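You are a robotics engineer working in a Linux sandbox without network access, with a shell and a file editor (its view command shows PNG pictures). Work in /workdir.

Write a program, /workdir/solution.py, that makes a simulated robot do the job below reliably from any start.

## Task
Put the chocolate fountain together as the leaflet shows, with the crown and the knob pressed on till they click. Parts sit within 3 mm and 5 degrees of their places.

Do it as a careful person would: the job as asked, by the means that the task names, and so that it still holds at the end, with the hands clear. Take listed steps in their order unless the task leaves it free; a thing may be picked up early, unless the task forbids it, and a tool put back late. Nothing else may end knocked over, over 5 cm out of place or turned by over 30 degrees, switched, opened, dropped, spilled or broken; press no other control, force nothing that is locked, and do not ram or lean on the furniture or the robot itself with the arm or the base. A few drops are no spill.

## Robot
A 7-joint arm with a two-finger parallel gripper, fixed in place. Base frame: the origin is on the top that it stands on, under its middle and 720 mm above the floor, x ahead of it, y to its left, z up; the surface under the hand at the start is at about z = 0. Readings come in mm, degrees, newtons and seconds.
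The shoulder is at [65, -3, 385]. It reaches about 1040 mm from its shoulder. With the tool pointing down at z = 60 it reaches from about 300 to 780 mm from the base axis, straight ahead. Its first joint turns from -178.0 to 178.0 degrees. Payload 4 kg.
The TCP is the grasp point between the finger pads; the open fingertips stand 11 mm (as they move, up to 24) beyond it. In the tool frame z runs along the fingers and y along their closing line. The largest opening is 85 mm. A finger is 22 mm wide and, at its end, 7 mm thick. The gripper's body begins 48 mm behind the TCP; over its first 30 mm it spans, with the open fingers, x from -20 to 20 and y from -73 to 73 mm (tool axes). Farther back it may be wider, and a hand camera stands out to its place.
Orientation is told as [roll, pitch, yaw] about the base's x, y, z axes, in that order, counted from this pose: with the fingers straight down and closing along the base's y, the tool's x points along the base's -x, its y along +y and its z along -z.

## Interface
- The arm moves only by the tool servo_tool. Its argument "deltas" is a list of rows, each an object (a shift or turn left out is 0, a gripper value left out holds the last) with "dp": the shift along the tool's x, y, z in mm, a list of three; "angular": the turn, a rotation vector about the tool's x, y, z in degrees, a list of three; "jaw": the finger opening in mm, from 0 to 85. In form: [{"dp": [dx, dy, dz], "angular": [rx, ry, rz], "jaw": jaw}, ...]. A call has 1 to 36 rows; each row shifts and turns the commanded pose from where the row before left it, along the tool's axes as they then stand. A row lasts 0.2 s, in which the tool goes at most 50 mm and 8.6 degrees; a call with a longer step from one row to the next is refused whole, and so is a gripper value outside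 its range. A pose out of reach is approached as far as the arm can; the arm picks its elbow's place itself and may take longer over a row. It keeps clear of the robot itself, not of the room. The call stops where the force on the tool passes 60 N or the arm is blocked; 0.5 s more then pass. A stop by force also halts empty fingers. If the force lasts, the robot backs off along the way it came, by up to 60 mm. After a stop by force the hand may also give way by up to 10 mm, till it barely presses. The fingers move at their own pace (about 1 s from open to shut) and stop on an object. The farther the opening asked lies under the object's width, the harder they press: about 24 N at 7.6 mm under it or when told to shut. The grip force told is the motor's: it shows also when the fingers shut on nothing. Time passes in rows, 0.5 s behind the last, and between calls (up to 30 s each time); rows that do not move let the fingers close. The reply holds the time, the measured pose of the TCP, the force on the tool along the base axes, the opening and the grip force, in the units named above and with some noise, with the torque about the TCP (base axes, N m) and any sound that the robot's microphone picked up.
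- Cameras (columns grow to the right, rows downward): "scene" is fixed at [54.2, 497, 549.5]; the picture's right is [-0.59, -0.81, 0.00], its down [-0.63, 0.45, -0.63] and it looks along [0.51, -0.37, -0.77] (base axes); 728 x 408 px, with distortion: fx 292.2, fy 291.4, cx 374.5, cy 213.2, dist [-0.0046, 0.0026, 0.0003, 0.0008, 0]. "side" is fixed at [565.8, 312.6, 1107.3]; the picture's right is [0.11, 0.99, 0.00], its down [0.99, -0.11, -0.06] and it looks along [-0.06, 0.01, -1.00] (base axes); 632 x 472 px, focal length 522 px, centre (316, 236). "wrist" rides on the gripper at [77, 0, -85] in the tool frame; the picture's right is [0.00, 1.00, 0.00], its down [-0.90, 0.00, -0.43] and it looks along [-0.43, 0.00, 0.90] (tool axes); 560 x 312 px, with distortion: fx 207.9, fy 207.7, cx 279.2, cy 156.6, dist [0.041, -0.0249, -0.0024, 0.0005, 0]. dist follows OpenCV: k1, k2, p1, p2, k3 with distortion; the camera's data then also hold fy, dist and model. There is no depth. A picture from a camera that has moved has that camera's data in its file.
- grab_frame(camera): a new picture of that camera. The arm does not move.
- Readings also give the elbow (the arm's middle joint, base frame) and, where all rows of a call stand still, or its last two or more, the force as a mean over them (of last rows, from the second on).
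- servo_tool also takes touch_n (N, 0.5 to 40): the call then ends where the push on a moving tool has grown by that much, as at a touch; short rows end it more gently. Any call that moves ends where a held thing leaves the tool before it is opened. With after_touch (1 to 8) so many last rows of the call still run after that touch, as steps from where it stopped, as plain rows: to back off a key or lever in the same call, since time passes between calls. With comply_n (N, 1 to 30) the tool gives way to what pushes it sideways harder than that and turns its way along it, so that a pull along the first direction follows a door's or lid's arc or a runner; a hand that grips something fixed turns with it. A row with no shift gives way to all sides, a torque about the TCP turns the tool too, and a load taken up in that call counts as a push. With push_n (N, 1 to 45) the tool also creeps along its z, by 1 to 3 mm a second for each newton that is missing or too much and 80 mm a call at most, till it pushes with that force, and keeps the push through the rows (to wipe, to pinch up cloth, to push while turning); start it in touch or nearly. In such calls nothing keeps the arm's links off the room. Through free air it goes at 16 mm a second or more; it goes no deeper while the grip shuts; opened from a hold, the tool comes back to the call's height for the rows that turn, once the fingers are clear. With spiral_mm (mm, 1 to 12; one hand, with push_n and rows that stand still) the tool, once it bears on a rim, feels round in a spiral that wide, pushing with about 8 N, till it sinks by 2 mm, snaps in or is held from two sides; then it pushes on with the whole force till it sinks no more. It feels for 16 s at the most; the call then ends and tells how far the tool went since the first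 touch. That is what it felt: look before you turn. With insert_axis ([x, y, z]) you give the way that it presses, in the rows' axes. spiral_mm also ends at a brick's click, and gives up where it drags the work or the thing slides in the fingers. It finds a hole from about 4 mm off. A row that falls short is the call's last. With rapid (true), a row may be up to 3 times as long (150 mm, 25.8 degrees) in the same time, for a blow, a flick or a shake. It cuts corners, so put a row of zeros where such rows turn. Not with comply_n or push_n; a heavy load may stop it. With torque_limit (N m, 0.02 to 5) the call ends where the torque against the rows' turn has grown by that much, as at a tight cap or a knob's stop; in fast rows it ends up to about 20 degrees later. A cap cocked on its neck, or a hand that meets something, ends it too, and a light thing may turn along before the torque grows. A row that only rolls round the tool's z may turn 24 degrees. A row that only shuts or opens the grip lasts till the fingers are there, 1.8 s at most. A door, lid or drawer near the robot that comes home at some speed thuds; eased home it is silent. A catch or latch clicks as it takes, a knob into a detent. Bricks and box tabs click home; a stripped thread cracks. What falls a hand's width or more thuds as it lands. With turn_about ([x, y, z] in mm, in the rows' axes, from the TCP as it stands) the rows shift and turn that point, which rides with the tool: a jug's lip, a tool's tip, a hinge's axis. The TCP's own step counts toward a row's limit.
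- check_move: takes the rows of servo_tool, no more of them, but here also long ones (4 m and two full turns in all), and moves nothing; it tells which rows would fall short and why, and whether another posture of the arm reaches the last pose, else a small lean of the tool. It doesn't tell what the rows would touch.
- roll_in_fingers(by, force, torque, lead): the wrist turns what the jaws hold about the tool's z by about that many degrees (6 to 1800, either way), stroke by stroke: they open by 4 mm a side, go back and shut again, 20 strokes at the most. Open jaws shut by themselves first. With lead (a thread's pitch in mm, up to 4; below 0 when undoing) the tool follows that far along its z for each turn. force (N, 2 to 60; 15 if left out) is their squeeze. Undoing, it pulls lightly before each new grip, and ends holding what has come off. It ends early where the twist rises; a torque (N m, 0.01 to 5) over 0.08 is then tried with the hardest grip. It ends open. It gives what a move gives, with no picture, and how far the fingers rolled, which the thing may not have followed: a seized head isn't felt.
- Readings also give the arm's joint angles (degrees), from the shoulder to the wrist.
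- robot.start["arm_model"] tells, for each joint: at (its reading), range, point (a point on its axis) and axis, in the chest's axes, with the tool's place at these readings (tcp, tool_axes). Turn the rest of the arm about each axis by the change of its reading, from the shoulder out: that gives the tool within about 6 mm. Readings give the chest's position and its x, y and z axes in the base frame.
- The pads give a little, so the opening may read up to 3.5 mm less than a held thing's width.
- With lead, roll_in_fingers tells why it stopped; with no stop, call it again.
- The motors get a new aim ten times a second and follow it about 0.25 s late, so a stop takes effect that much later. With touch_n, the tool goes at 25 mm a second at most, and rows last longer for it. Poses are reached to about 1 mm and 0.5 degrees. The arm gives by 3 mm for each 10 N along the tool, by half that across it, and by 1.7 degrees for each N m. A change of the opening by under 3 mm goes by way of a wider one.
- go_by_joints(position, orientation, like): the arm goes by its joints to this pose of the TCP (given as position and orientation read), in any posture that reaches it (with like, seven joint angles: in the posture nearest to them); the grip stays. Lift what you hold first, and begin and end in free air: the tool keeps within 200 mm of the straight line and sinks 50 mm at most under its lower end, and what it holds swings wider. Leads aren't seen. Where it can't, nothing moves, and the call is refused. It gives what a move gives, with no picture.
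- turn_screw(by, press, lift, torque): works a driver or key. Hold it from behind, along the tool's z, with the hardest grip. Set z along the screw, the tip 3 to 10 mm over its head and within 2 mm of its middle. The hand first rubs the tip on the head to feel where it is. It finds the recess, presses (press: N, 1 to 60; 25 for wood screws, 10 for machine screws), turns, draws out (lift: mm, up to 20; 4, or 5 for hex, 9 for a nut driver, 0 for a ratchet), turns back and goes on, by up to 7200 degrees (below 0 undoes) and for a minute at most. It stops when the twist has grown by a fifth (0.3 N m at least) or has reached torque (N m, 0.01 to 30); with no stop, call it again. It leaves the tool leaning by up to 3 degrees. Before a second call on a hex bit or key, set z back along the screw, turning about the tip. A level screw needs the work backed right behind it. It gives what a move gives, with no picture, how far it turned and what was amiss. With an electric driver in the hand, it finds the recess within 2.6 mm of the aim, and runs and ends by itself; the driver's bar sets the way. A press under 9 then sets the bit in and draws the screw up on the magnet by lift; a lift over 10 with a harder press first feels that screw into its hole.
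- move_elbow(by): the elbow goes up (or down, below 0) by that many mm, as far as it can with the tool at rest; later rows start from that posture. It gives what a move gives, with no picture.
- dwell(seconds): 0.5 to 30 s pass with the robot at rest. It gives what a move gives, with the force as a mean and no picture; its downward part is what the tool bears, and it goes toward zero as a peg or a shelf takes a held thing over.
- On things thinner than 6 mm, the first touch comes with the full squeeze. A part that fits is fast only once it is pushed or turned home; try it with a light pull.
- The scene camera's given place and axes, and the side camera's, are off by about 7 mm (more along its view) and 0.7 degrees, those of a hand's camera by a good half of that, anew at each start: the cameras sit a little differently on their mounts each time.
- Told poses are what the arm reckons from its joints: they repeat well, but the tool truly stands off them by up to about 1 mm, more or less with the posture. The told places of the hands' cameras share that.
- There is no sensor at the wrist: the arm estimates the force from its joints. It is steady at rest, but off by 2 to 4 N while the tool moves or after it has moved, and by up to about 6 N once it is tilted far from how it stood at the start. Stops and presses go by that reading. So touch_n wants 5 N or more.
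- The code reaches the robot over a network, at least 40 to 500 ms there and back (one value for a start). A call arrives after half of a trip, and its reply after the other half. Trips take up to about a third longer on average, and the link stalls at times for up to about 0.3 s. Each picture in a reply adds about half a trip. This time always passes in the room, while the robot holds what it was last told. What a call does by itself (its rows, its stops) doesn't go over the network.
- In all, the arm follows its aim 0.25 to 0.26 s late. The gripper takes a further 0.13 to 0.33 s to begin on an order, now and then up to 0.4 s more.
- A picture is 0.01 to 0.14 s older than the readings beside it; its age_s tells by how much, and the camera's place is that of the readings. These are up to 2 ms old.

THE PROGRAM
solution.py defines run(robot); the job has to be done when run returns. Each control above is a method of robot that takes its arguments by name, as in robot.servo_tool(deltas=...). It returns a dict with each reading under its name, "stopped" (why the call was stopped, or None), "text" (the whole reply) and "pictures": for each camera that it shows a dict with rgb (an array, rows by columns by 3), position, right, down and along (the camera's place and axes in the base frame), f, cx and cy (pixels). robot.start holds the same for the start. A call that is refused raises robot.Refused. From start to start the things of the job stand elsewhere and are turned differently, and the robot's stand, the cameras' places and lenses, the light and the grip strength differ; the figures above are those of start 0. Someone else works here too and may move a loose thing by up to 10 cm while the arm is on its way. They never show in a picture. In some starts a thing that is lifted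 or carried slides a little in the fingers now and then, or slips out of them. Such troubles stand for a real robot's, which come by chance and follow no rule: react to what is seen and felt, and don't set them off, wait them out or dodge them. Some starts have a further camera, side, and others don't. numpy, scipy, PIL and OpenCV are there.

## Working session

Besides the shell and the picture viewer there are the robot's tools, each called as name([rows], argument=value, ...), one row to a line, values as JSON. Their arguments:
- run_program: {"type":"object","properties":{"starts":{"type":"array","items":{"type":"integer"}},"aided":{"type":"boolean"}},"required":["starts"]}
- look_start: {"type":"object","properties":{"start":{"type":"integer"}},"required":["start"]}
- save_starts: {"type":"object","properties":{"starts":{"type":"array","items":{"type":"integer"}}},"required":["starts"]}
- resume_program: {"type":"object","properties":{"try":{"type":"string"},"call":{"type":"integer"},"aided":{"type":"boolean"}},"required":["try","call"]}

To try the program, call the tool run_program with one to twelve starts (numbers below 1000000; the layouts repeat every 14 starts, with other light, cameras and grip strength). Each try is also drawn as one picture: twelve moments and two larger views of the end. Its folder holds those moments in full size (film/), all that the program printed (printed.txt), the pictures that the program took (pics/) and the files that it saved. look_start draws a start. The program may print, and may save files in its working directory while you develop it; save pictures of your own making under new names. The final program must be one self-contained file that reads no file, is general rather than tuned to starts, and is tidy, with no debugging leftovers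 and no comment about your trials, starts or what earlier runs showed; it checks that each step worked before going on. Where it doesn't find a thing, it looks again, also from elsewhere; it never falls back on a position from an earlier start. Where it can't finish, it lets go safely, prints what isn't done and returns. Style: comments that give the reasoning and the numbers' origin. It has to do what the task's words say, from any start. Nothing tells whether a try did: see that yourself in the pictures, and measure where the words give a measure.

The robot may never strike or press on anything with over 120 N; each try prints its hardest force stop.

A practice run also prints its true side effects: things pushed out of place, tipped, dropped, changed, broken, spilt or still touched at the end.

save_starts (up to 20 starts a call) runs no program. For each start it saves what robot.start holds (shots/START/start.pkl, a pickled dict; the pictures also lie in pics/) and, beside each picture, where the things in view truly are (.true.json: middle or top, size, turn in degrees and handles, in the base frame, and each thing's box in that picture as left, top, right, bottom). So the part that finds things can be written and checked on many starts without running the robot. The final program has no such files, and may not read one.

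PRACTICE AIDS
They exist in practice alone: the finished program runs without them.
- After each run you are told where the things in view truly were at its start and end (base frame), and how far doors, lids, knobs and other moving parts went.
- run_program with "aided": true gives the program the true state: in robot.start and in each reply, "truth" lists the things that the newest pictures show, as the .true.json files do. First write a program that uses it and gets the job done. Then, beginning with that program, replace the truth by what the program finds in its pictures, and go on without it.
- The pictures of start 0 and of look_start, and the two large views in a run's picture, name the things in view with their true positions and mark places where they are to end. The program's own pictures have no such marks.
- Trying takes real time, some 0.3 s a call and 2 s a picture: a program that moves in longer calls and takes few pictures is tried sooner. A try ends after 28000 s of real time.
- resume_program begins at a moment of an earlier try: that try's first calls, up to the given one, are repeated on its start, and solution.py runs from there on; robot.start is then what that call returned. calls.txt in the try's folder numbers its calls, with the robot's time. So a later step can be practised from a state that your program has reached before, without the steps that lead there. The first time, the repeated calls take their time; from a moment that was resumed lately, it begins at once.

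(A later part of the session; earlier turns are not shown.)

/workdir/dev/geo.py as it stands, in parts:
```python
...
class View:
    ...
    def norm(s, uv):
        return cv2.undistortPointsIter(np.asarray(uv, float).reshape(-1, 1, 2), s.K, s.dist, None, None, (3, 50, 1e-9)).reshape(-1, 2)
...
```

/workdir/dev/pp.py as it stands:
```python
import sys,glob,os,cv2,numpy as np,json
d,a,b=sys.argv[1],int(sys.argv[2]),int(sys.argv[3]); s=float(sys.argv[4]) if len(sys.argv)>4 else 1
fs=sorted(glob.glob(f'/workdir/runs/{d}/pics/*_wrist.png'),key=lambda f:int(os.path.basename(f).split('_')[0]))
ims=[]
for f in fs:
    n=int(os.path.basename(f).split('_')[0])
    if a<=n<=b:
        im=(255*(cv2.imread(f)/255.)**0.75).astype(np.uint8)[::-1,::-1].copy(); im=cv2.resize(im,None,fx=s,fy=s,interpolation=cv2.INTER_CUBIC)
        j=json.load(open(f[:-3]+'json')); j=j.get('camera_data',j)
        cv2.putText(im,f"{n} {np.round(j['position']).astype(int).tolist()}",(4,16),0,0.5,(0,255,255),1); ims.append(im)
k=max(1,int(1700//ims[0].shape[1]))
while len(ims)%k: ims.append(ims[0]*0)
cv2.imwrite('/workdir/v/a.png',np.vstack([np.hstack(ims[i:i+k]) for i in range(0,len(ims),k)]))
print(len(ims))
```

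run_program(starts=[251,253,260,261,262,263,264,265,266,267,268,269], aided=false)

```text
start 251: the program ran to its end; ended at 535 s after 274 calls; force stops 0; side effects: none; picture: runs/044_start251/film.png
truly, at the start (base frame, mm): chocolate fountain base middle [384.0, 335.0, 43.0], turned 87.0 degrees; fountain basin middle [361.0, 36.0, 27.0], turned 97.0 degrees; fountain auger middle [507.0, 32.0, 92.0], turned 97.0 degrees; fountain tower middle [516.0, -38.0, 92.0], turned 97.0 degrees; largest fountain tier middle [330.0, 600.0, 22.0], turned 94.0 degrees; large fountain tier middle [467.0, 736.0, 22.0], turned 94.0 degrees; small fountain tier middle [476.0, 599.0, 22.0], turned 94.0 degrees; smallest fountain tier middle [316.0, 739.0, 22.0], turned 94.0 degrees; fountain crown middle [499.0, 97.0, 21.0], turned 97.0 degrees; control knob middle [490.0, 163.0, 19.0], turned 97.0 degrees; blue drying board middle [405.0, 42.0, 12.0], turned 97.0 degrees
truly, at the end (base frame, mm): chocolate fountain base middle [384.0, 335.0, 43.0], turned 87.0 degrees; fountain basin middle [352.0, 336.0, 78.0], turned 126.0 degrees; fountain auger middle [352.0, 336.0, 155.0], turned 87.0 degrees; fountain tower middle [353.0, 335.0, 147.0], turned 155.0 degrees; largest fountain tier middle [353.0, 335.0, 113.0], turned 53.0 degrees; large fountain tier middle [353.0, 335.0, 141.0], turned 114.0 degrees; small fountain tier middle [353.0, 335.0, 169.0], turned 65.0 degrees; smallest fountain tier middle [353.0, 335.0, 197.0], turned -5.0 degrees; fountain crown middle [353.0, 335.0, 233.0], turned 95.0 degrees; control knob middle [464.0, 330.0, 40.0], turned 77.0 degrees; leaflet middle [128.0, 437.0, 133.0], turned 92.0 degrees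; blue drying board middle [405.0, 42.0, 12.0], turned 97.0 degrees
The fountain is put together.

start 253: the program ran to its end; ended at 698 s after 334 calls; force stops 0; side effects: none; picture: runs/044_start253/film.png
truly, at the start (base frame, mm): chocolate fountain base middle [410.0, 362.0, 43.0], turned 60.0 degrees; fountain basin middle [369.0, 46.0, 27.0], turned 93.0 degrees; fountain auger middle [515.0, 31.0, 92.0], turned 93.0 degrees; fountain tower middle [519.0, -40.0, 92.0], turned 93.0 degrees; largest fountain tier middle [345.0, 601.0, 22.0], turned 87.0 degrees; large fountain tier middle [496.0, 722.0, 22.0], turned 87.0 degrees; small fountain tier middle [489.0, 584.0, 22.0], turned 87.0 degrees; smallest fountain tier middle [347.0, 741.0, 22.0], turned 87.0 degrees; fountain crown middle [512.0, 96.0, 21.0], turned 93.0 degrees; control knob middle [509.0, 163.0, 19.0], turned 93.0 degrees; blue drying board middle [414.0, 48.0, 12.0], turned 93.0 degrees
truly, at the end (base frame, mm): chocolate fountain base middle [410.0, 361.0, 43.0], turned 60.0 degrees; fountain basin middle [382.0, 377.0, 78.0], turned 96.0 degrees; fountain auger middle [382.0, 377.0, 155.0], turned 61.0 degrees; fountain tower middle [382.0, 378.0, 147.0], turned 143.0 degrees; largest fountain tier middle [381.0, 378.0, 113.0], turned 3.0 degrees; large fountain tier middle [382.0, 378.0, 141.0], turned 66.0 degrees; small fountain tier middle [382.0, 378.0, 169.0], turned 3.0 degrees; smallest fountain tier middle [382.0, 378.0, 197.0], turned 35.0 degrees; fountain crown middle [382.0, 378.0, 233.0], turned 101.0 degrees; control knob middle [479.0, 321.0, 40.0], turned 43.0 degrees; blue drying board middle [414.0, 48.0, 12.0], turned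 93.0 degrees; leaflet middle [137.0, 477.0, 133.0], turned 94.0 degrees
Fitting the largest tier: the largest tier slipped out of the fingers.
The fountain is put together.

start 260: the program ran to its end; ended at 878 s after 284 calls; force stops 0; side effects: none; picture: runs/044_start260/film.png
truly, at the start (base frame, mm): chocolate fountain base middle [424.0, 361.0, 43.0], turned 94.0 degrees; fountain basin middle [365.0, 53.0, 27.0], turned 90.0 degrees; fountain auger middle [510.0, 32.0, 92.0], turned 90.0 degrees; fountain tower middle [510.0, -39.0, 92.0], turned 90.0 degrees; largest fountain tier middle [335.0, 570.0, 22.0], turned 93.0 degrees; large fountain tier middle [474.0, 705.0, 22.0], turned 93.0 degrees; small fountain tier middle [481.0, 567.0, 22.0], turned 93.0 degrees; smallest fountain tier middle [324.0, 710.0, 22.0], turned 93.0 degrees; fountain crown middle [510.0, 97.0, 21.0], turned 90.0 degrees; control knob middle [510.0, 164.0, 19.0], turned 90.0 degrees; blue drying board middle [410.0, 54.0, 12.0], turned 90.0 degrees
truly, at the end (base frame, mm): chocolate fountain base middle [424.0, 361.0, 43.0], turned 94.0 degrees; fountain basin middle [391.0, 358.0, 78.0], turned 129.0 degrees; fountain auger middle [392.0, 359.0, 155.0], turned 92.0 degrees; fountain tower middle [369.0, 265.0, 24.0], turned 101.0 degrees; largest fountain tier middle [335.0, 570.0, 22.0], turned 93.0 degrees; large fountain tier middle [474.0, 705.0, 22.0], turned 93.0 degrees; small fountain tier middle [481.0, 567.0, 22.0], turned 93.0 degrees; smallest fountain tier middle [324.0, 710.0, 22.0], turned 93.0 degrees; fountain crown middle [510.0, 97.0, 21.0], turned 90.0 degrees; control knob middle [510.0, 164.0, 19.0], turned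 90.0 degrees
Fitting the tower: the tower slipped out of the fingers.
Fitting the tower: the arm fell short of its goal.
Fitting the tower: the arm fell short of its goal.
Fitting the tower: the arm fell short of its goal.
Fitting the tower: the arm fell short of its goal.
Fitting the tower: the arm fell short of its goal.
Fitting the tower: the tower is out of reach.
Fitting the tower: the tower is out of reach.
Fitting the tower: the tower is out of reach.
Giving up: the tower could not be fitted. Not fitted: tower, largest tier, large tier, small tier, smallest tier, crown, knob

start 261: the program ran to its end; ended at 467 s after 270 calls; force stops 0; side effects: none; picture: runs/044_start261/film.png
truly, at the start (base frame, mm): chocolate fountain base middle [383.0, 338.0, 43.0], turned 107.0 degrees; fountain basin middle [359.0, 54.0, 27.0], turned 93.0 degrees; fountain auger middle [505.0, 39.0, 92.0], turned 93.0 degrees; fountain tower middle [508.0, -32.0, 92.0], turned 93.0 degrees; largest fountain tier middle [341.0, 590.0, 22.0], turned 86.0 degrees; large fountain tier middle [495.0, 707.0, 22.0], turned 86.0 degrees; small fountain tier middle [485.0, 570.0, 22.0], turned 86.0 degrees; smallest fountain tier middle [346.0, 730.0, 22.0], turned 86.0 degrees; fountain crown middle [501.0, 104.0, 21.0], turned 93.0 degrees; control knob middle [498.0, 171.0, 19.0], turned 93.0 degrees; blue drying board middle [404.0, 56.0, 12.0], turned 93.0 degrees
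truly, at the end (base frame, mm): chocolate fountain base middle [383.0, 338.0, 43.0], turned 107.0 degrees; fountain basin middle [353.0, 328.0, 78.0], turned 142.0 degrees; fountain auger middle [353.0, 329.0, 155.0], turned 108.0 degrees; fountain tower middle [352.0, 328.0, 147.0], turned 146.0 degrees; largest fountain tier middle [352.0, 328.0, 113.0], turned 56.0 degrees; large fountain tier middle [352.0, 328.0, 141.0], turned 100.0 degrees; small fountain tier middle [352.0, 328.0, 169.0], turned 125.0 degrees; smallest fountain tier middle [352.0, 328.0, 197.0], turned 75.0 degrees; fountain crown middle [352.0, 328.0, 233.0], turned 102.0 degrees; control knob middle [460.0, 362.0, 40.0], turned 93.0 degrees; leaflet middle [115.0, 388.0, 133.0], turned 86.0 degrees; teal drying board middle [415.0, 645.0, 5.0], turned 86.0 degrees; blue drying board middle [404.0, 56.0, 12.0], turned 93.0 degrees
The fountain is put together.

start 262: the program ran to its end; ended at 506 s after 271 calls; force stops 0; side effects: none; picture: runs/044_start262/film.png
truly, at the start (base frame, mm): chocolate fountain base middle [442.0, 350.0, 43.0], turned 104.0 degrees; fountain basin middle [370.0, 54.0, 27.0], turned 91.0 degrees; fountain auger middle [515.0, 35.0, 92.0], turned 91.0 degrees; fountain tower middle [517.0, -36.0, 92.0], turned 91.0 degrees; largest fountain tier middle [343.0, 611.0, 22.0], turned 90.0 degrees; large fountain tier middle [489.0, 738.0, 22.0], turned 90.0 degrees; small fountain tier middle [488.0, 600.0, 22.0], turned 90.0 degrees; smallest fountain tier middle [339.0, 751.0, 22.0], turned 90.0 degrees; fountain crown middle [514.0, 100.0, 21.0], turned 91.0 degrees; control knob middle [513.0, 167.0, 19.0], turned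 91.0 degrees; blue drying board middle [415.0, 55.0, 12.0], turned 91.0 degrees
truly, at the end (base frame, mm): chocolate fountain base middle [442.0, 349.0, 43.0], turned 104.0 degrees; fountain basin middle [411.0, 341.0, 78.0], turned 140.0 degrees; fountain auger middle [411.0, 342.0, 155.0], turned 103.0 degrees; fountain tower middle [411.0, 341.0, 147.0], turned 130.0 degrees; largest fountain tier middle [411.0, 341.0, 113.0], turned -2.0 degrees; large fountain tier middle [411.0, 341.0, 141.0], turned 59.0 degrees; small fountain tier middle [410.0, 341.0, 169.0], turned 72.0 degrees; smallest fountain tier middle [411.0, 341.0, 197.0], turned 36.0 degrees; fountain crown middle [411.0, 341.0, 233.0], turned 90.0 degrees; control knob middle [520.0, 368.0, 40.0], turned 91.0 degrees; teal drying board middle [413.0, 671.0, 5.0], turned 90.0 degrees
The fountain is put together.

start 263: the program ran to its end; ended at 533 s after 275 calls; force stops 0; side effects: none; picture: runs/044_start263/film.png
truly, at the start (base frame, mm): chocolate fountain base middle [391.0, 376.0, 43.0], turned 87.0 degrees; fountain basin middle [355.0, 57.0, 27.0], turned 90.0 degrees; fountain auger middle [500.0, 36.0, 92.0], turned 90.0 degrees; fountain tower middle [501.0, -35.0, 92.0], turned 90.0 degrees; largest fountain tier middle [337.0, 551.0, 22.0], turned 96.0 degrees; large fountain tier middle [467.0, 694.0, 22.0], turned 96.0 degrees; small fountain tier middle [483.0, 557.0, 22.0], turned 96.0 degrees; smallest fountain tier middle [317.0, 690.0, 22.0], turned 96.0 degrees; fountain crown middle [499.0, 101.0, 21.0], turned 90.0 degrees; control knob middle [499.0, 168.0, 19.0], turned 90.0 degrees; leaflet middle [115.0, 456.0, 133.0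], turned 96.0 degrees; blue drying board middle [400.0, 58.0, 12.0], turned 90.0 degrees; teal drying board middle [400.0, 618.0, 5.0], turned 96.0 degrees
truly, at the end (base frame, mm): chocolate fountain base middle [391.0, 376.0, 43.0], turned 87.0 degrees; fountain basin middle [358.0, 378.0, 78.0], turned 120.0 degrees; fountain auger middle [359.0, 377.0, 155.0], turned 86.0 degrees; fountain tower middle [358.0, 378.0, 147.0], turned 139.0 degrees; largest fountain tier middle [358.0, 377.0, 113.0], turned 5.0 degrees; large fountain tier middle [359.0, 378.0, 141.0], turned 106.0 degrees; small fountain tier middle [358.0, 377.0, 169.0], turned 155.0 degrees; smallest fountain tier middle [359.0, 377.0, 197.0], turned 35.0 degrees; fountain crown middle [358.0, 378.0, 233.0], turned 98.0 degrees; control knob middle [471.0, 372.0, 40.0], turned 71.0 degrees; teal drying board middle [400.0, 618.0, 5.0], turned 96.0 degrees; leaflet middle [115.0, 456.0, 133.0], turned 96.0 degrees
The fountain is put together.

start 264: the program ran to its end; ended at 520 s after 294 calls; force stops 0; side effects: none; picture: runs/044_start264/film.png
truly, at the start (base frame, mm): chocolate fountain base middle [438.0, 380.0, 43.0], turned 59.0 degrees; fountain basin middle [359.0, 48.0, 27.0], turned 92.0 degrees; fountain auger middle [505.0, 31.0, 92.0], turned 92.0 degrees; fountain tower middle [507.0, -40.0, 92.0], turned 92.0 degrees; largest fountain tier middle [344.0, 597.0, 22.0], turned 87.0 degrees; large fountain tier middle [494.0, 718.0, 22.0], turned 87.0 degrees; small fountain tier middle [488.0, 580.0, 22.0], turned 87.0 degrees; smallest fountain tier middle [345.0, 737.0, 22.0], turned 87.0 degrees; fountain crown middle [502.0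, 95.0, 21.0], turned 92.0 degrees; control knob middle [500.0, 162.0, 19.0], turned 92.0 degrees; leaflet middle [126.0, 382.0, 133.0], turned 91.0 degrees
truly, at the end (base frame, mm): chocolate fountain base middle [438.0, 380.0, 43.0], turned 59.0 degrees; fountain basin middle [411.0, 396.0, 78.0], turned 102.0 degrees; fountain auger middle [411.0, 396.0, 155.0], turned 59.0 degrees; fountain tower middle [410.0, 396.0, 147.0], turned 155.0 degrees; largest fountain tier middle [410.0, 396.0, 113.0], turned 76.0 degrees; large fountain tier middle [410.0, 396.0, 141.0], turned 76.0 degrees; small fountain tier middle [410.0, 396.0, 169.0], turned 136.0 degrees; smallest fountain tier middle [410.0, 396.0, 197.0], turned 46.0 degrees; fountain crown middle [410.0, 396.0, 233.0], turned 101.0 degrees; control knob middle [506.0, 338.0, 40.0], turned 42.0 degrees; blue drying board middle [404.0, 49.0, 12.0], turned 92.0 degrees; leaflet middle [126.0, 382.0, 133.0], turned 91.0 degrees
The fountain is put together.

start 265: the program ran to its end; ended at 478 s after 278 calls; force stops 0; side effects: none; picture: runs/044_start265/film.png
truly, at the start (base frame, mm): chocolate fountain base middle [384.0, 335.0, 43.0], turned 87.0 degrees; fountain basin middle [361.0, 36.0, 27.0], turned 97.0 degrees; fountain auger middle [507.0, 32.0, 92.0], turned 97.0 degrees; fountain tower middle [516.0, -38.0, 92.0], turned 97.0 degrees; largest fountain tier middle [330.0, 600.0, 22.0], turned 94.0 degrees; large fountain tier middle [467.0, 736.0, 22.0], turned 94.0 degrees; small fountain tier middle [476.0, 599.0, 22.0], turned 94.0 degrees; smallest fountain tier middle [316.0, 739.0, 22.0], turned 94.0 degrees; fountain crown middle [499.0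, 97.0, 21.0], turned 97.0 degrees; control knob middle [490.0, 163.0, 19.0], turned 97.0 degrees; leaflet middle [128.0, 437.0, 133.0], turned 92.0 degrees; teal drying board middle [396.0, 664.0, 5.0], turned 94.0 degrees
truly, at the end (base frame, mm): chocolate fountain base middle [384.0, 335.0, 43.0], turned 87.0 degrees; fountain basin middle [352.0, 337.0, 78.0], turned 127.0 degrees; fountain auger middle [352.0, 337.0, 155.0], turned 86.0 degrees; fountain tower middle [352.0, 337.0, 147.0], turned 147.0 degrees; largest fountain tier middle [352.0, 336.0, 113.0], turned 53.0 degrees; large fountain tier middle [352.0, 336.0, 141.0], turned 113.0 degrees; small fountain tier middle [352.0, 336.0, 169.0], turned 63.0 degrees; smallest fountain tier middle [351.0, 336.0, 197.0], turned -6.0 degrees; fountain crown middle [352.0, 337.0, 233.0], turned 96.0 degrees; control knob middle [464.0, 331.0, 40.0], turned 77.0 degrees; leaflet middle [128.0, 437.0, 133.0], turned 92.0 degrees; blue drying board middle [405.0, 42.0, 12.0], turned 97.0 degrees
The fountain is put together.

start 266: the program ran to its end; ended at 476 s after 281 calls; force stops 0; side effects: none; picture: runs/044_start266/film.png
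truly, at the start (base frame, mm): chocolate fountain base middle [380.0, 332.0, 43.0], turned 81.0 degrees; fountain basin middle [370.0, 55.0, 27.0], turned 90.0 degrees; fountain auger middle [515.0, 33.0, 92.0], turned 90.0 degrees; fountain tower middle [515.0, -38.0, 92.0], turned 90.0 degrees; largest fountain tier middle [345.0, 573.0, 22.0], turned 97.0 degrees; large fountain tier middle [474.0, 718.0, 22.0], turned 97.0 degrees; small fountain tier middle [491.0, 581.0, 22.0], turned 97.0 degrees; smallest fountain tier middle [324.0, 712.0, 22.0], turned 97.0 degrees; fountain crown middle [515.0, 98.0, 21.0], turned 90.0 degrees; control knob middle [515.0, 165.0, 19.0], turned 90.0 degrees; leaflet middle [106.0, 423.0, 133.0], turned 88.0 degrees
truly, at the end (base frame, mm): chocolate fountain base middle [380.0, 332.0, 43.0], turned 81.0 degrees; fountain basin middle [348.0, 337.0, 78.0], turned 115.0 degrees; fountain auger middle [348.0, 337.0, 155.0], turned 80.0 degrees; fountain tower middle [348.0, 337.0, 147.0], turned 140.0 degrees; largest fountain tier middle [348.0, 337.0, 113.0], turned 60.0 degrees; large fountain tier middle [347.0, 337.0, 141.0], turned 123.0 degrees; small fountain tier middle [348.0, 336.0, 169.0], turned 75.0 degrees; smallest fountain tier middle [347.0, 337.0, 197.0], turned 5.0 degrees; fountain crown middle [348.0, 337.0, 233.0], turned 95.0 degrees; control knob middle [459.0, 320.0, 41.0], turned 60.0 degrees; blue drying board middle [415.0, 55.0, 12.0], turned 90.0 degrees; leaflet middle [106.0, 423.0, 133.0], turned 88.0 degrees
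The fountain is put together.

start 267: the program ran to its end; ended at 719 s after 302 calls; force stops 0; side effects: none; picture: runs/044_start267/film.png
truly, at the start (base frame, mm): chocolate fountain base middle [410.0, 362.0, 43.0], turned 60.0 degrees; fountain basin middle [369.0, 46.0, 27.0], turned 93.0 degrees; fountain auger middle [515.0, 31.0, 92.0], turned 93.0 degrees; fountain tower middle [519.0, -40.0, 92.0], turned 93.0 degrees; largest fountain tier middle [345.0, 601.0, 22.0], turned 87.0 degrees; large fountain tier middle [496.0, 722.0, 22.0], turned 87.0 degrees; small fountain tier middle [489.0, 584.0, 22.0], turned 87.0 degrees; smallest fountain tier middle [347.0, 741.0, 22.0], turned 87.0 degrees; fountain crown middle [512.0, 96.0, 21.0], turned 93.0 degrees; control knob middle [509.0, 163.0, 19.0], turned 93.0 degrees; blue drying board middle [414.0, 48.0, 12.0], turned 93.0 degrees
truly, at the end (base frame, mm): chocolate fountain base middle [410.0, 362.0, 43.0], turned 60.0 degrees; fountain basin middle [383.0, 378.0, 78.0], turned 102.0 degrees; fountain auger middle [382.0, 378.0, 155.0], turned 60.0 degrees; fountain tower middle [383.0, 378.0, 147.0], turned 155.0 degrees; largest fountain tier middle [383.0, 378.0, 113.0], turned -11.0 degrees; large fountain tier middle [383.0, 377.0, 141.0], turned 60.0 degrees; small fountain tier middle [382.0, 378.0, 169.0], turned 97.0 degrees; smallest fountain tier middle [383.0, 378.0, 197.0], turned 48.0 degrees; fountain crown middle [383.0, 378.0, 233.0], turned 93.0 degrees; control knob middle [479.0, 322.0, 40.0], turned 43.0 degrees; blue drying board middle [414.0, 48.0, 12.0], turned 93.0 degrees; leaflet middle [137.0, 477.0, 133.0], turned 94.0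 degrees
Fitting the large tier: the large tier slipped out of the fingers.
The fountain is put together.

start 268: the program ran to its end; ended at 624 s after 337 calls; force stops 0; side effects: none; picture: runs/044_start268/film.png
truly, at the start (base frame, mm): chocolate fountain base middle [420.0, 346.0, 43.0], turned 71.0 degrees; fountain basin middle [369.0, 53.0, 27.0], turned 93.0 degrees; fountain auger middle [514.0, 38.0, 92.0], turned 93.0 degrees; fountain tower middle [518.0, -32.0, 92.0], turned 93.0 degrees; largest fountain tier middle [327.0, 602.0, 22.0], turned 84.0 degrees; large fountain tier middle [484.0, 714.0, 22.0], turned 84.0 degrees; small fountain tier middle [470.0, 577.0, 22.0], turned 84.0 degrees; smallest fountain tier middle [336.0, 741.0, 22.0], turned 84.0 degrees; fountain crown middle [511.0, 103.0, 21.0], turned 93.0 degrees; control knob middle [508.0, 170.0, 19.0], turned 93.0 degrees; leaflet middle [108.0, 450.0, 133.0], turned 88.0 degrees; blue drying board middle [413.0, 56.0, 12.0], turned 93.0 degrees
truly, at the end (base frame, mm): chocolate fountain base middle [420.0, 345.0, 43.0], turned 71.0 degrees; fountain basin middle [389.0, 355.0, 78.0], turned 111.0 degrees; fountain auger middle [390.0, 356.0, 155.0], turned 70.0 degrees; fountain tower middle [389.0, 355.0, 147.0], turned 142.0 degrees; largest fountain tier middle [389.0, 355.0, 113.0], turned -17.0 degrees; large fountain tier middle [389.0, 355.0, 141.0], turned 44.0 degrees; small fountain tier middle [389.0, 355.0, 169.0], turned 112.0 degrees; smallest fountain tier middle [389.0, 355.0, 197.0], turned 43.0 degrees; fountain crown middle [389.0, 355.0, 233.0], turned 101.0 degrees; control knob middle [495.0, 319.0, 40.0],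 turned 63.0 degrees; blue drying board middle [413.0, 56.0, 12.0], turned 93.0 degrees
Fitting the large tier: the large tier slipped out of the fingers.
Fitting the small tier: the small tier slipped out of the fingers.
The fountain is put together.

start 269: the program ran to its end; ended at 725 s after 349 calls; force stops 0; side effects: none; picture: runs/044_start269/film.png
truly, at the start (base frame, mm): chocolate fountain base middle [421.0, 366.0, 43.0], turned 86.0 degrees; fountain basin middle [366.0, 46.0, 27.0], turned 99.0 degrees; fountain auger middle [513.0, 46.0, 92.0], turned 99.0 degrees; fountain tower middle [523.0, -24.0, 92.0], turned 99.0 degrees; largest fountain tier middle [339.0, 602.0, 22.0], turned 90.0 degrees; large fountain tier middle [484.0, 730.0, 22.0], turned 90.0 degrees; small fountain tier middle [484.0, 592.0, 22.0], turned 90.0 degrees; smallest fountain tier middle [334.0, 742.0, 22.0], turned 90.0 degrees; fountain crown middle [503.0, 110.0, 21.0], turned 99.0 degrees; control knob middle [493.0, 176.0, 19.0], turned 99.0 degrees; leaflet middle [99.0, 402.0, 133.0], turned 99.0 degrees; blue drying board middle [410.0, 53.0, 12.0], turned 99.0 degrees
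truly, at the end (base frame, mm): chocolate fountain base middle [421.0, 366.0, 43.0], turned 86.0 degrees; fountain basin middle [389.0, 370.0, 78.0], turned 130.0 degrees; fountain auger middle [389.0, 369.0, 155.0], turned 87.0 degrees; fountain tower middle [389.0, 370.0, 147.0], turned 148.0 degrees; largest fountain tier middle [389.0, 370.0, 113.0], turned -5.0 degrees; large fountain tier middle [389.0, 370.0, 141.0], turned 68.0 degrees; small fountain tier middle [389.0, 370.0, 169.0], turned 83.0 degrees; smallest fountain tier middle [389.0, 370.0, 197.0], turned 35.0 degrees; fountain crown middle [389.0, 370.0, 233.0], turned 97.0 degrees; control knob middle [500.0, 360.0, 40.0], turned 77.0 degrees; teal drying board middle [409.0, 662.0, 5.0], turned 90.0 degrees; blue drying board middle [410.0, 53.0, 12.0], turned 99.0 degrees
Fitting the large tier: the large tier slipped out of the fingers.
Fitting the small tier: the small tier slipped out of the fingers.
The fountain is put together.
```

```bash
cd /workdir && cp solution.py dev/solution_044.py && rm -rf dev/src_044 && cp -r src dev/src_044; sed -n '100,290p' runs/044_start260/calls.txt | awk '{printf "%s:%s:%s ", $1,$2,substr($4,1,5)}'; echo; ls runs/044_start260/pics/*wrist.png | xargs -n1 basename | tr '\n' ' ' | sed 's/_wrist.png//g'; python3 dev/pp.py 044_start260 130 185
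```

```text
100:217.1:servo 101:218.4:check 102:222.6:servo 103:224.6:servo 104:226.8:servo 105:229.0:go_by 106:231.0:servo 107:231.3:grab_ 108:234.0:servo 109:234.4:grab_ 110:236.3:servo 111:236.6:grab_ 112:238.4:servo 113:238.7:grab_ 114:269.2:check 115:271.0:servo 116:275.9:servo 117:276.2:grab_ 118:278.0:servo 119:279.6:servo 120:284.4:servo 121:284.8:grab_ 122:294.9:servo 123:296.6:go_by 124:297.0:check 125:299.7:servo 126:300.0:grab_ 127:307.0:servo 128:309.2:servo 129:316.6:go_by 130:318.6:servo 131:319.0:grab_ 132:321.2:servo 133:321.5:grab_ 134:323.3:servo 135:323.6:grab_ 136:325.4:servo 137:325.7:grab_ 138:356.1:check 139:357.7:servo 140:362.7:servo 141:363.0:grab_ 142:364.7:servo 143:366.3:servo 144:371.3:servo 145:371.6:grab_ 146:382.0:servo 147:383.7:go_by 148:384.1:check 149:386.8:servo 150:387.1:grab_ 151:394.2:servo 152:396.4:servo 153:403.9:go_by 154:405.9:servo 155:406.2:grab_ 156:408.4:servo 157:408.7:grab_ 158:410.5:servo 159:410.8:grab_ 160:412.5:servo 161:412.8:grab_ 162:443.3:check 163:444.9:servo 164:449.9:servo 165:450.2:grab_ 166:452.1:servo 167:453.7:servo 168:458.6:servo 169:458.9:grab_ 170:469.1:servo 171:470.7:go_by 172:471.1:check 173:473.8:servo 174:474.1:grab_ 175:481.2:servo 176:483.5:servo 177:490.6:go_by 178:492.6:servo 179:492.9:grab_ 180:495.2:servo 181:495.5:grab_ 182:497.3:servo 183:497.6:grab_ 184:499.4:servo 185:499.6:grab_ 186:530.1:check 187:531.7:servo 188:536.7:servo 189:537.0:grab_ 190:538.8:servo 191:540.4:servo 192:545.3:servo 193:545.7:grab_ 194:558.4:servo 195:560.1:go_by 196:560.5:check 197:563.1:servo 198:563.4:grab_ 199:570.4:servo 200:572.6:servo 201:579.8:go_by 202:581.8:servo 203:582.1:grab_ 204:584.3:servo 205:584.6:grab_ 206:586.4:servo 207:586.6:grab_ 208:588.4:servo 209:588.7:grab_ 210:619.1:check 211:620.9:servo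 212:625.8:servo 213:626.1:grab_ 214:627.9:servo 215:629.5:servo 216:634.4:servo 217:634.7:grab_ 218:644.3:servo 219:646.0:go_by 220:646.4:check 221:649.1:servo 222:649.4:grab_ 223:656.4:servo 224:658.6:servo 225:666.3:go_by 226:668.3:servo 227:668.6:grab_ 228:671.0:servo 229:671.2:grab_ 230:673.0:servo 231:673.3:grab_ 232:675.1:servo 233:675.4:grab_ 234:705.8:check 235:707.4:servo 236:712.4:servo 237:712.7:grab_ 238:714.6:servo 239:716.2:servo 240:721.2:servo 241:721.5:grab_ 242:737.8:servo 243:739.4:go_by 244:740.5:servo 245:741.5:go_by 246:743.7:servo 247:744.0:grab_ 248:746.2:servo 249:746.5:grab_ 250:748.3:servo 251:748.6:grab_ 252:750.4:servo 253:750.7:grab_ 254:781.1:check 255:782.7:servo 256:787.7:servo 257:788.0:grab_ 258:789.8:servo 259:791.4:servo 260:796.3:servo 261:796.6:grab_ 262:806.6:servo 263:808.3:go_by 264:809.4:servo 265:810.5:go_by 266:812.5:servo 267:812.8:grab_ 268:815.0:servo 269:815.4:grab_ 270:817.1:servo 271:817.6:grab_ 272:819.4:servo 273:819.6:grab_ 274:850.1:check 275:851.7:servo 276:856.7:servo 277:857.0:grab_ 278:858.8:servo 279:860.5:servo 280:865.5:servo 281:865.8:grab_ 282:875.5:servo 283:877.1:go_by 284:878.2:servo 
000 005 008 010 013 015 020 026 032 038 044 047 050 062 071 077 079 083 094 096 107 117 119 122 133 135 137 139 144 149 155 161 163 165 167 172 176 182 188 190 192 194 199 203 209 214 217 219 221 226 230 236 241 243 245 248 253 257 262 268 270 272 274 279 283 290 292 294 296 301 305 311 313 315 317 322 326 15
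```

View /workdir/runs/044_start260/film.png

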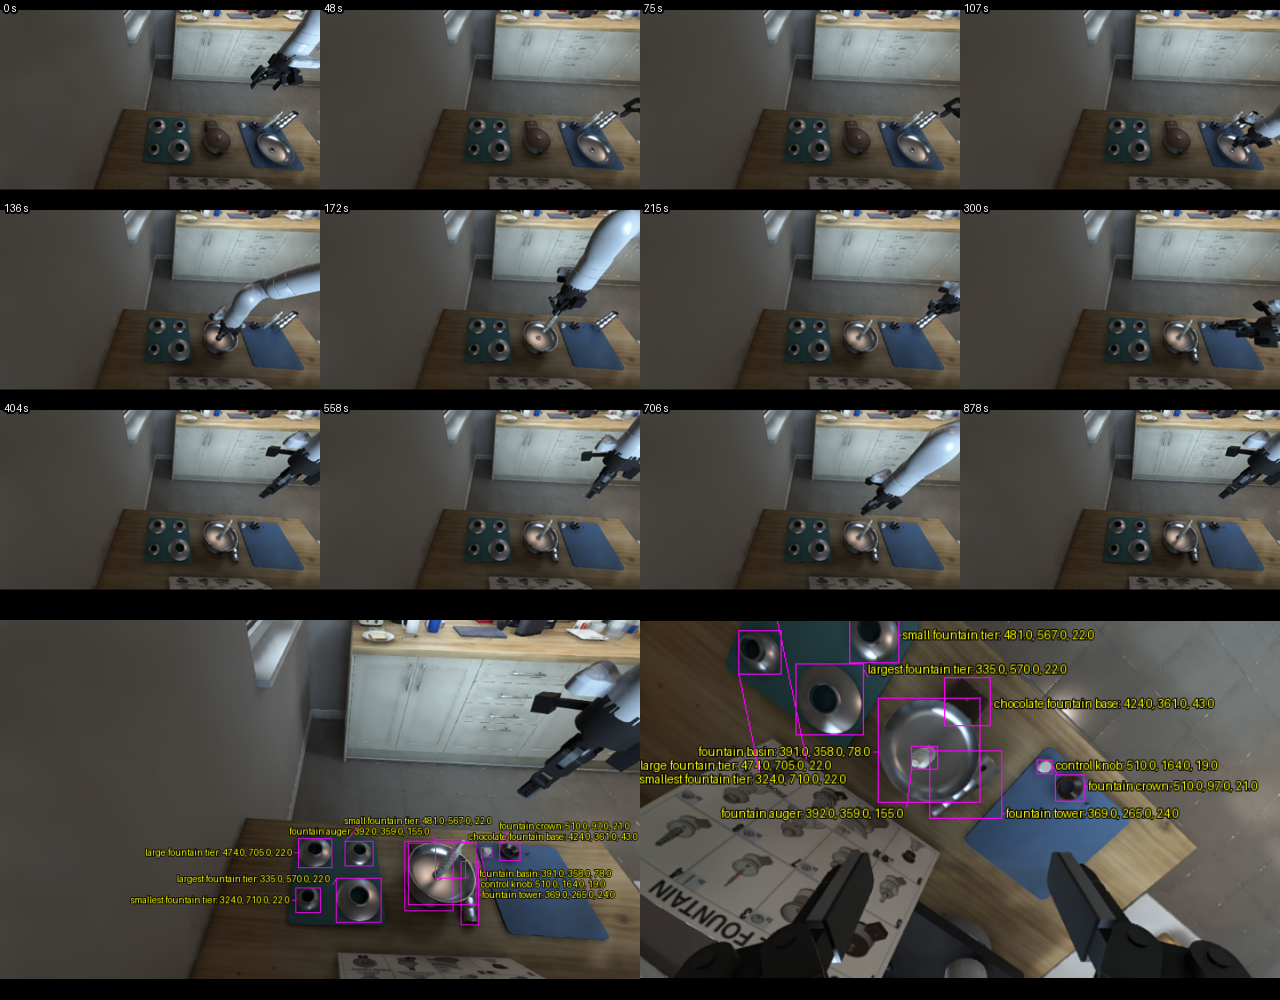

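View /workdir/v/a.png

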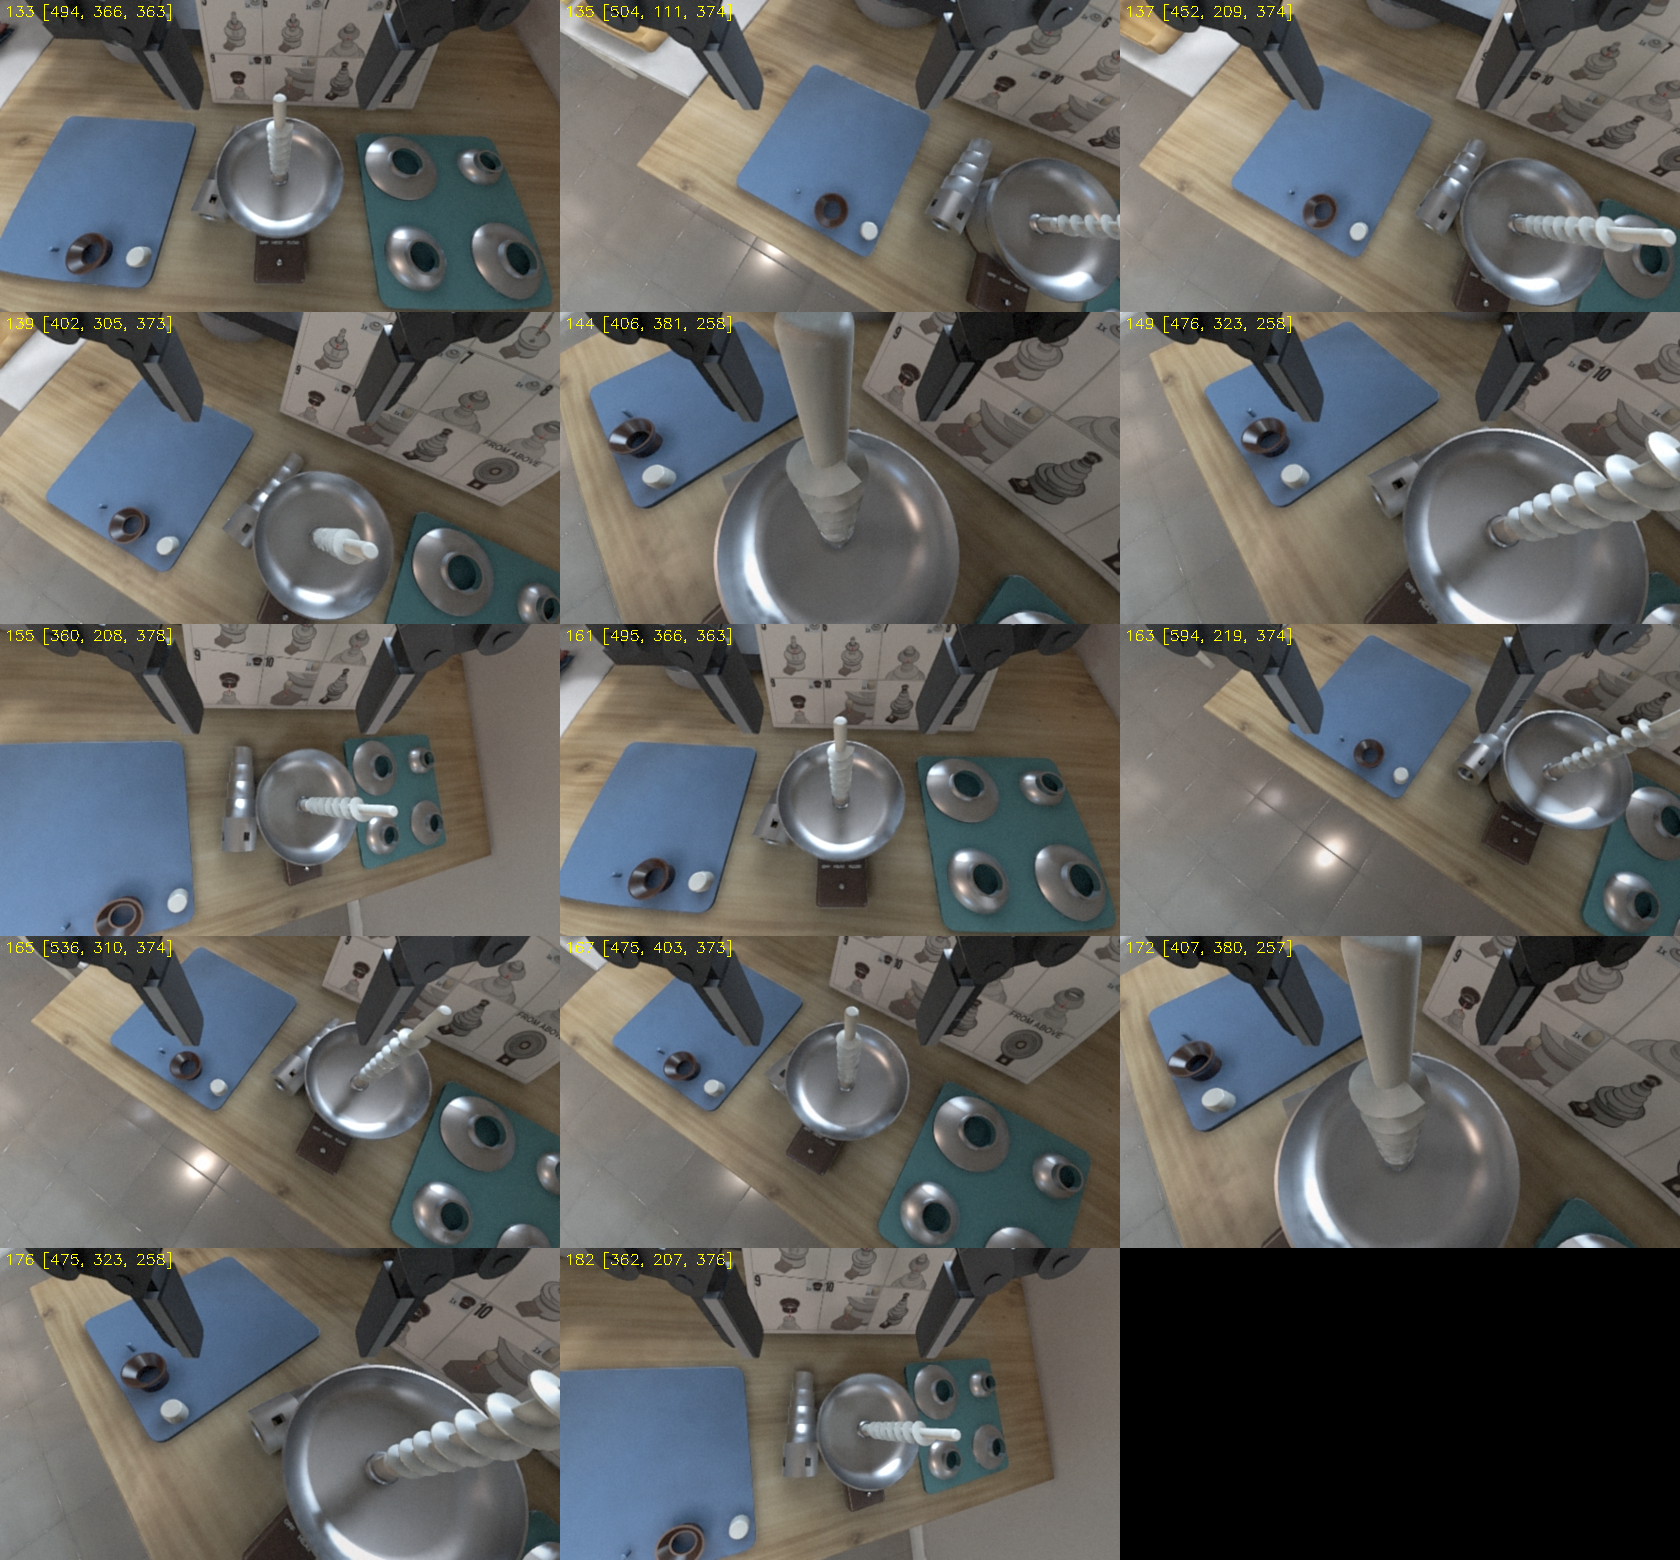

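View /workdir/runs/044_start269/film.png

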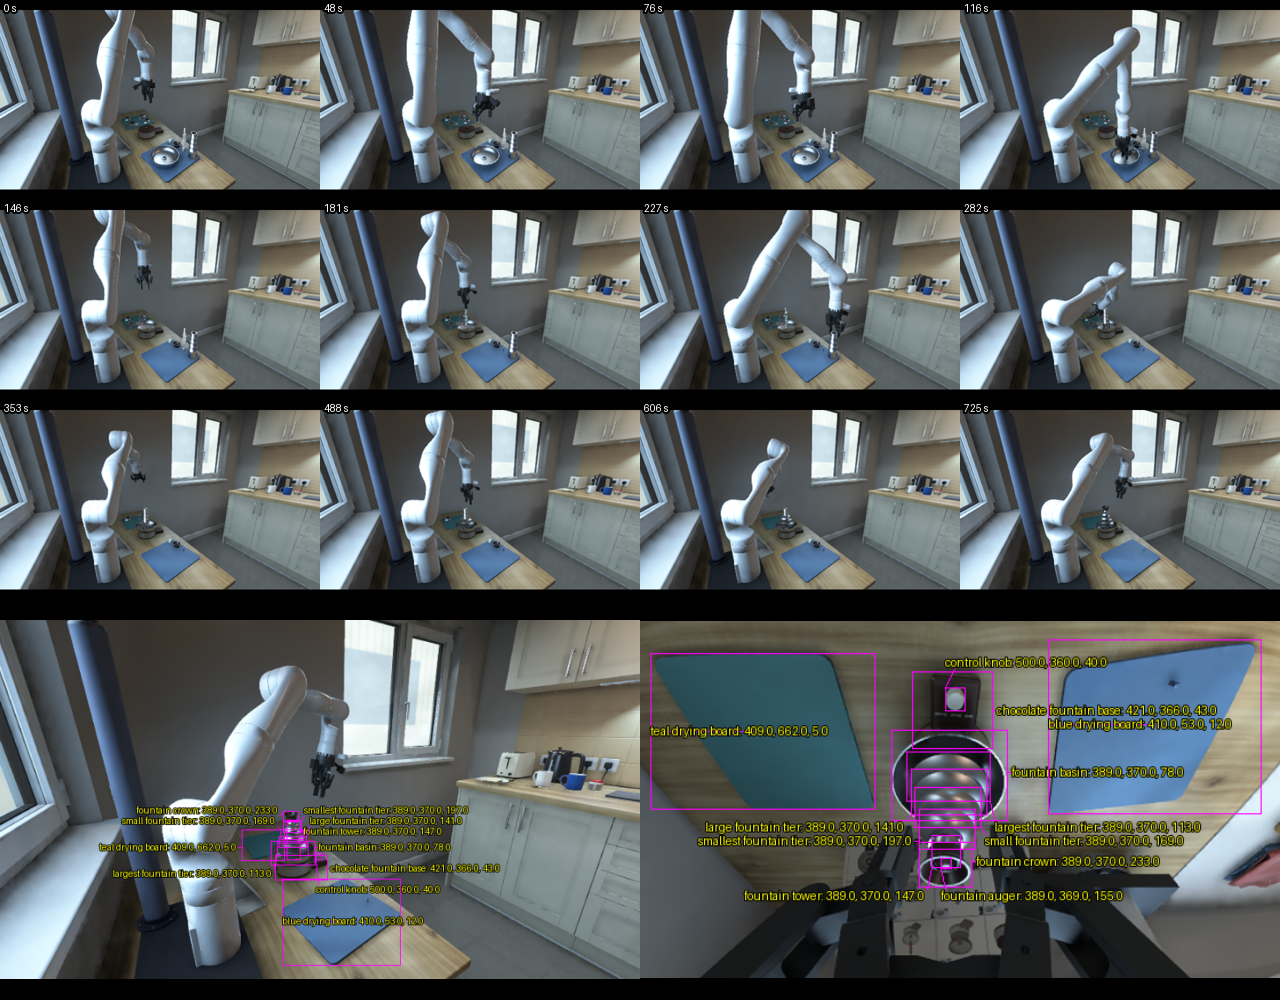

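```bash
cd /workdir && cmp solution.py runs/044_start269/solution.py && echo same file; grep -nE "truth|open\(|pickle|imwrite" solution.py; python3 - <<'EOF'
import numpy as np
# true end places as reported: base x, y, turn; auger turn; the eight stacked parts; the knob
E={261:((383,338,107),108,[(353,328),(353,329)]+[(352,328)]*6,(460,362)),
262:((442,349,104),103,[(411,341),(411,342),(411,341),(411,341),(411,341),(410,341),(411,341),(411,341)],(520,368)),
263:((391,376,87),86,[(358,378),(359,377),(358,378),(358,377),(359,378),(358,377),(359,377),(358,378)],(471,372)),
264:((438,380,59),59,[(411,396)]*2+[(410,396)]*6,(506,338)),
265:((384,335,87),86,[(352,337)]*3+[(352,336)]*3+[(351,336),(352,337)],(464,331)),
266:((380,332,81),80,[(348,337)]*4+[(347,337),(348,336),(347,337),(348,337)],(459,320)),
267:((410,362,60),60,[(383,378),(382,378),(383,378),(383,378),(383,377),(382,378),(383,378),(383,378)],(479,322)),
268:((420,345,71),70,[(389,355),(390,356)]+[(389,355)]*6,(495,319)),
269:((421,366,86),87,[(389,370),(389,369)]+[(389,370)]*6,(500,360))}
for k,((x,y,a),t,P,K) in E.items():
    u=np.array([np.cos(np.radians(a-90)),np.sin(np.radians(a-90))]); c=np.array([x,y])-32*u
    print(k,'stack %.1f mm'%np.linalg.norm(np.array(P)-c,axis=1).max(),'knob %.1f mm'%np.linalg.norm(K-c-112*u),'auger turn',t-a)
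EOF
```

```text
same file
261 stack 0.9 mm knob 0.8 mm auger turn 1
262 stack 1.0 mm knob 0.5 mm auger turn -1
263 stack 1.2 mm knob 0.2 mm auger turn -1
264 stack 0.7 mm knob 1.0 mm auger turn 0
265 stack 1.2 mm knob 0.2 mm auger turn -1
266 stack 1.4 mm knob 0.5 mm auger turn -1
267 stack 1.2 mm knob 0.3 mm auger turn 0
268 stack 0.9 mm knob 0.6 mm auger turn -1
269 stack 1.8 mm knob 0.9 mm auger turn 1
```

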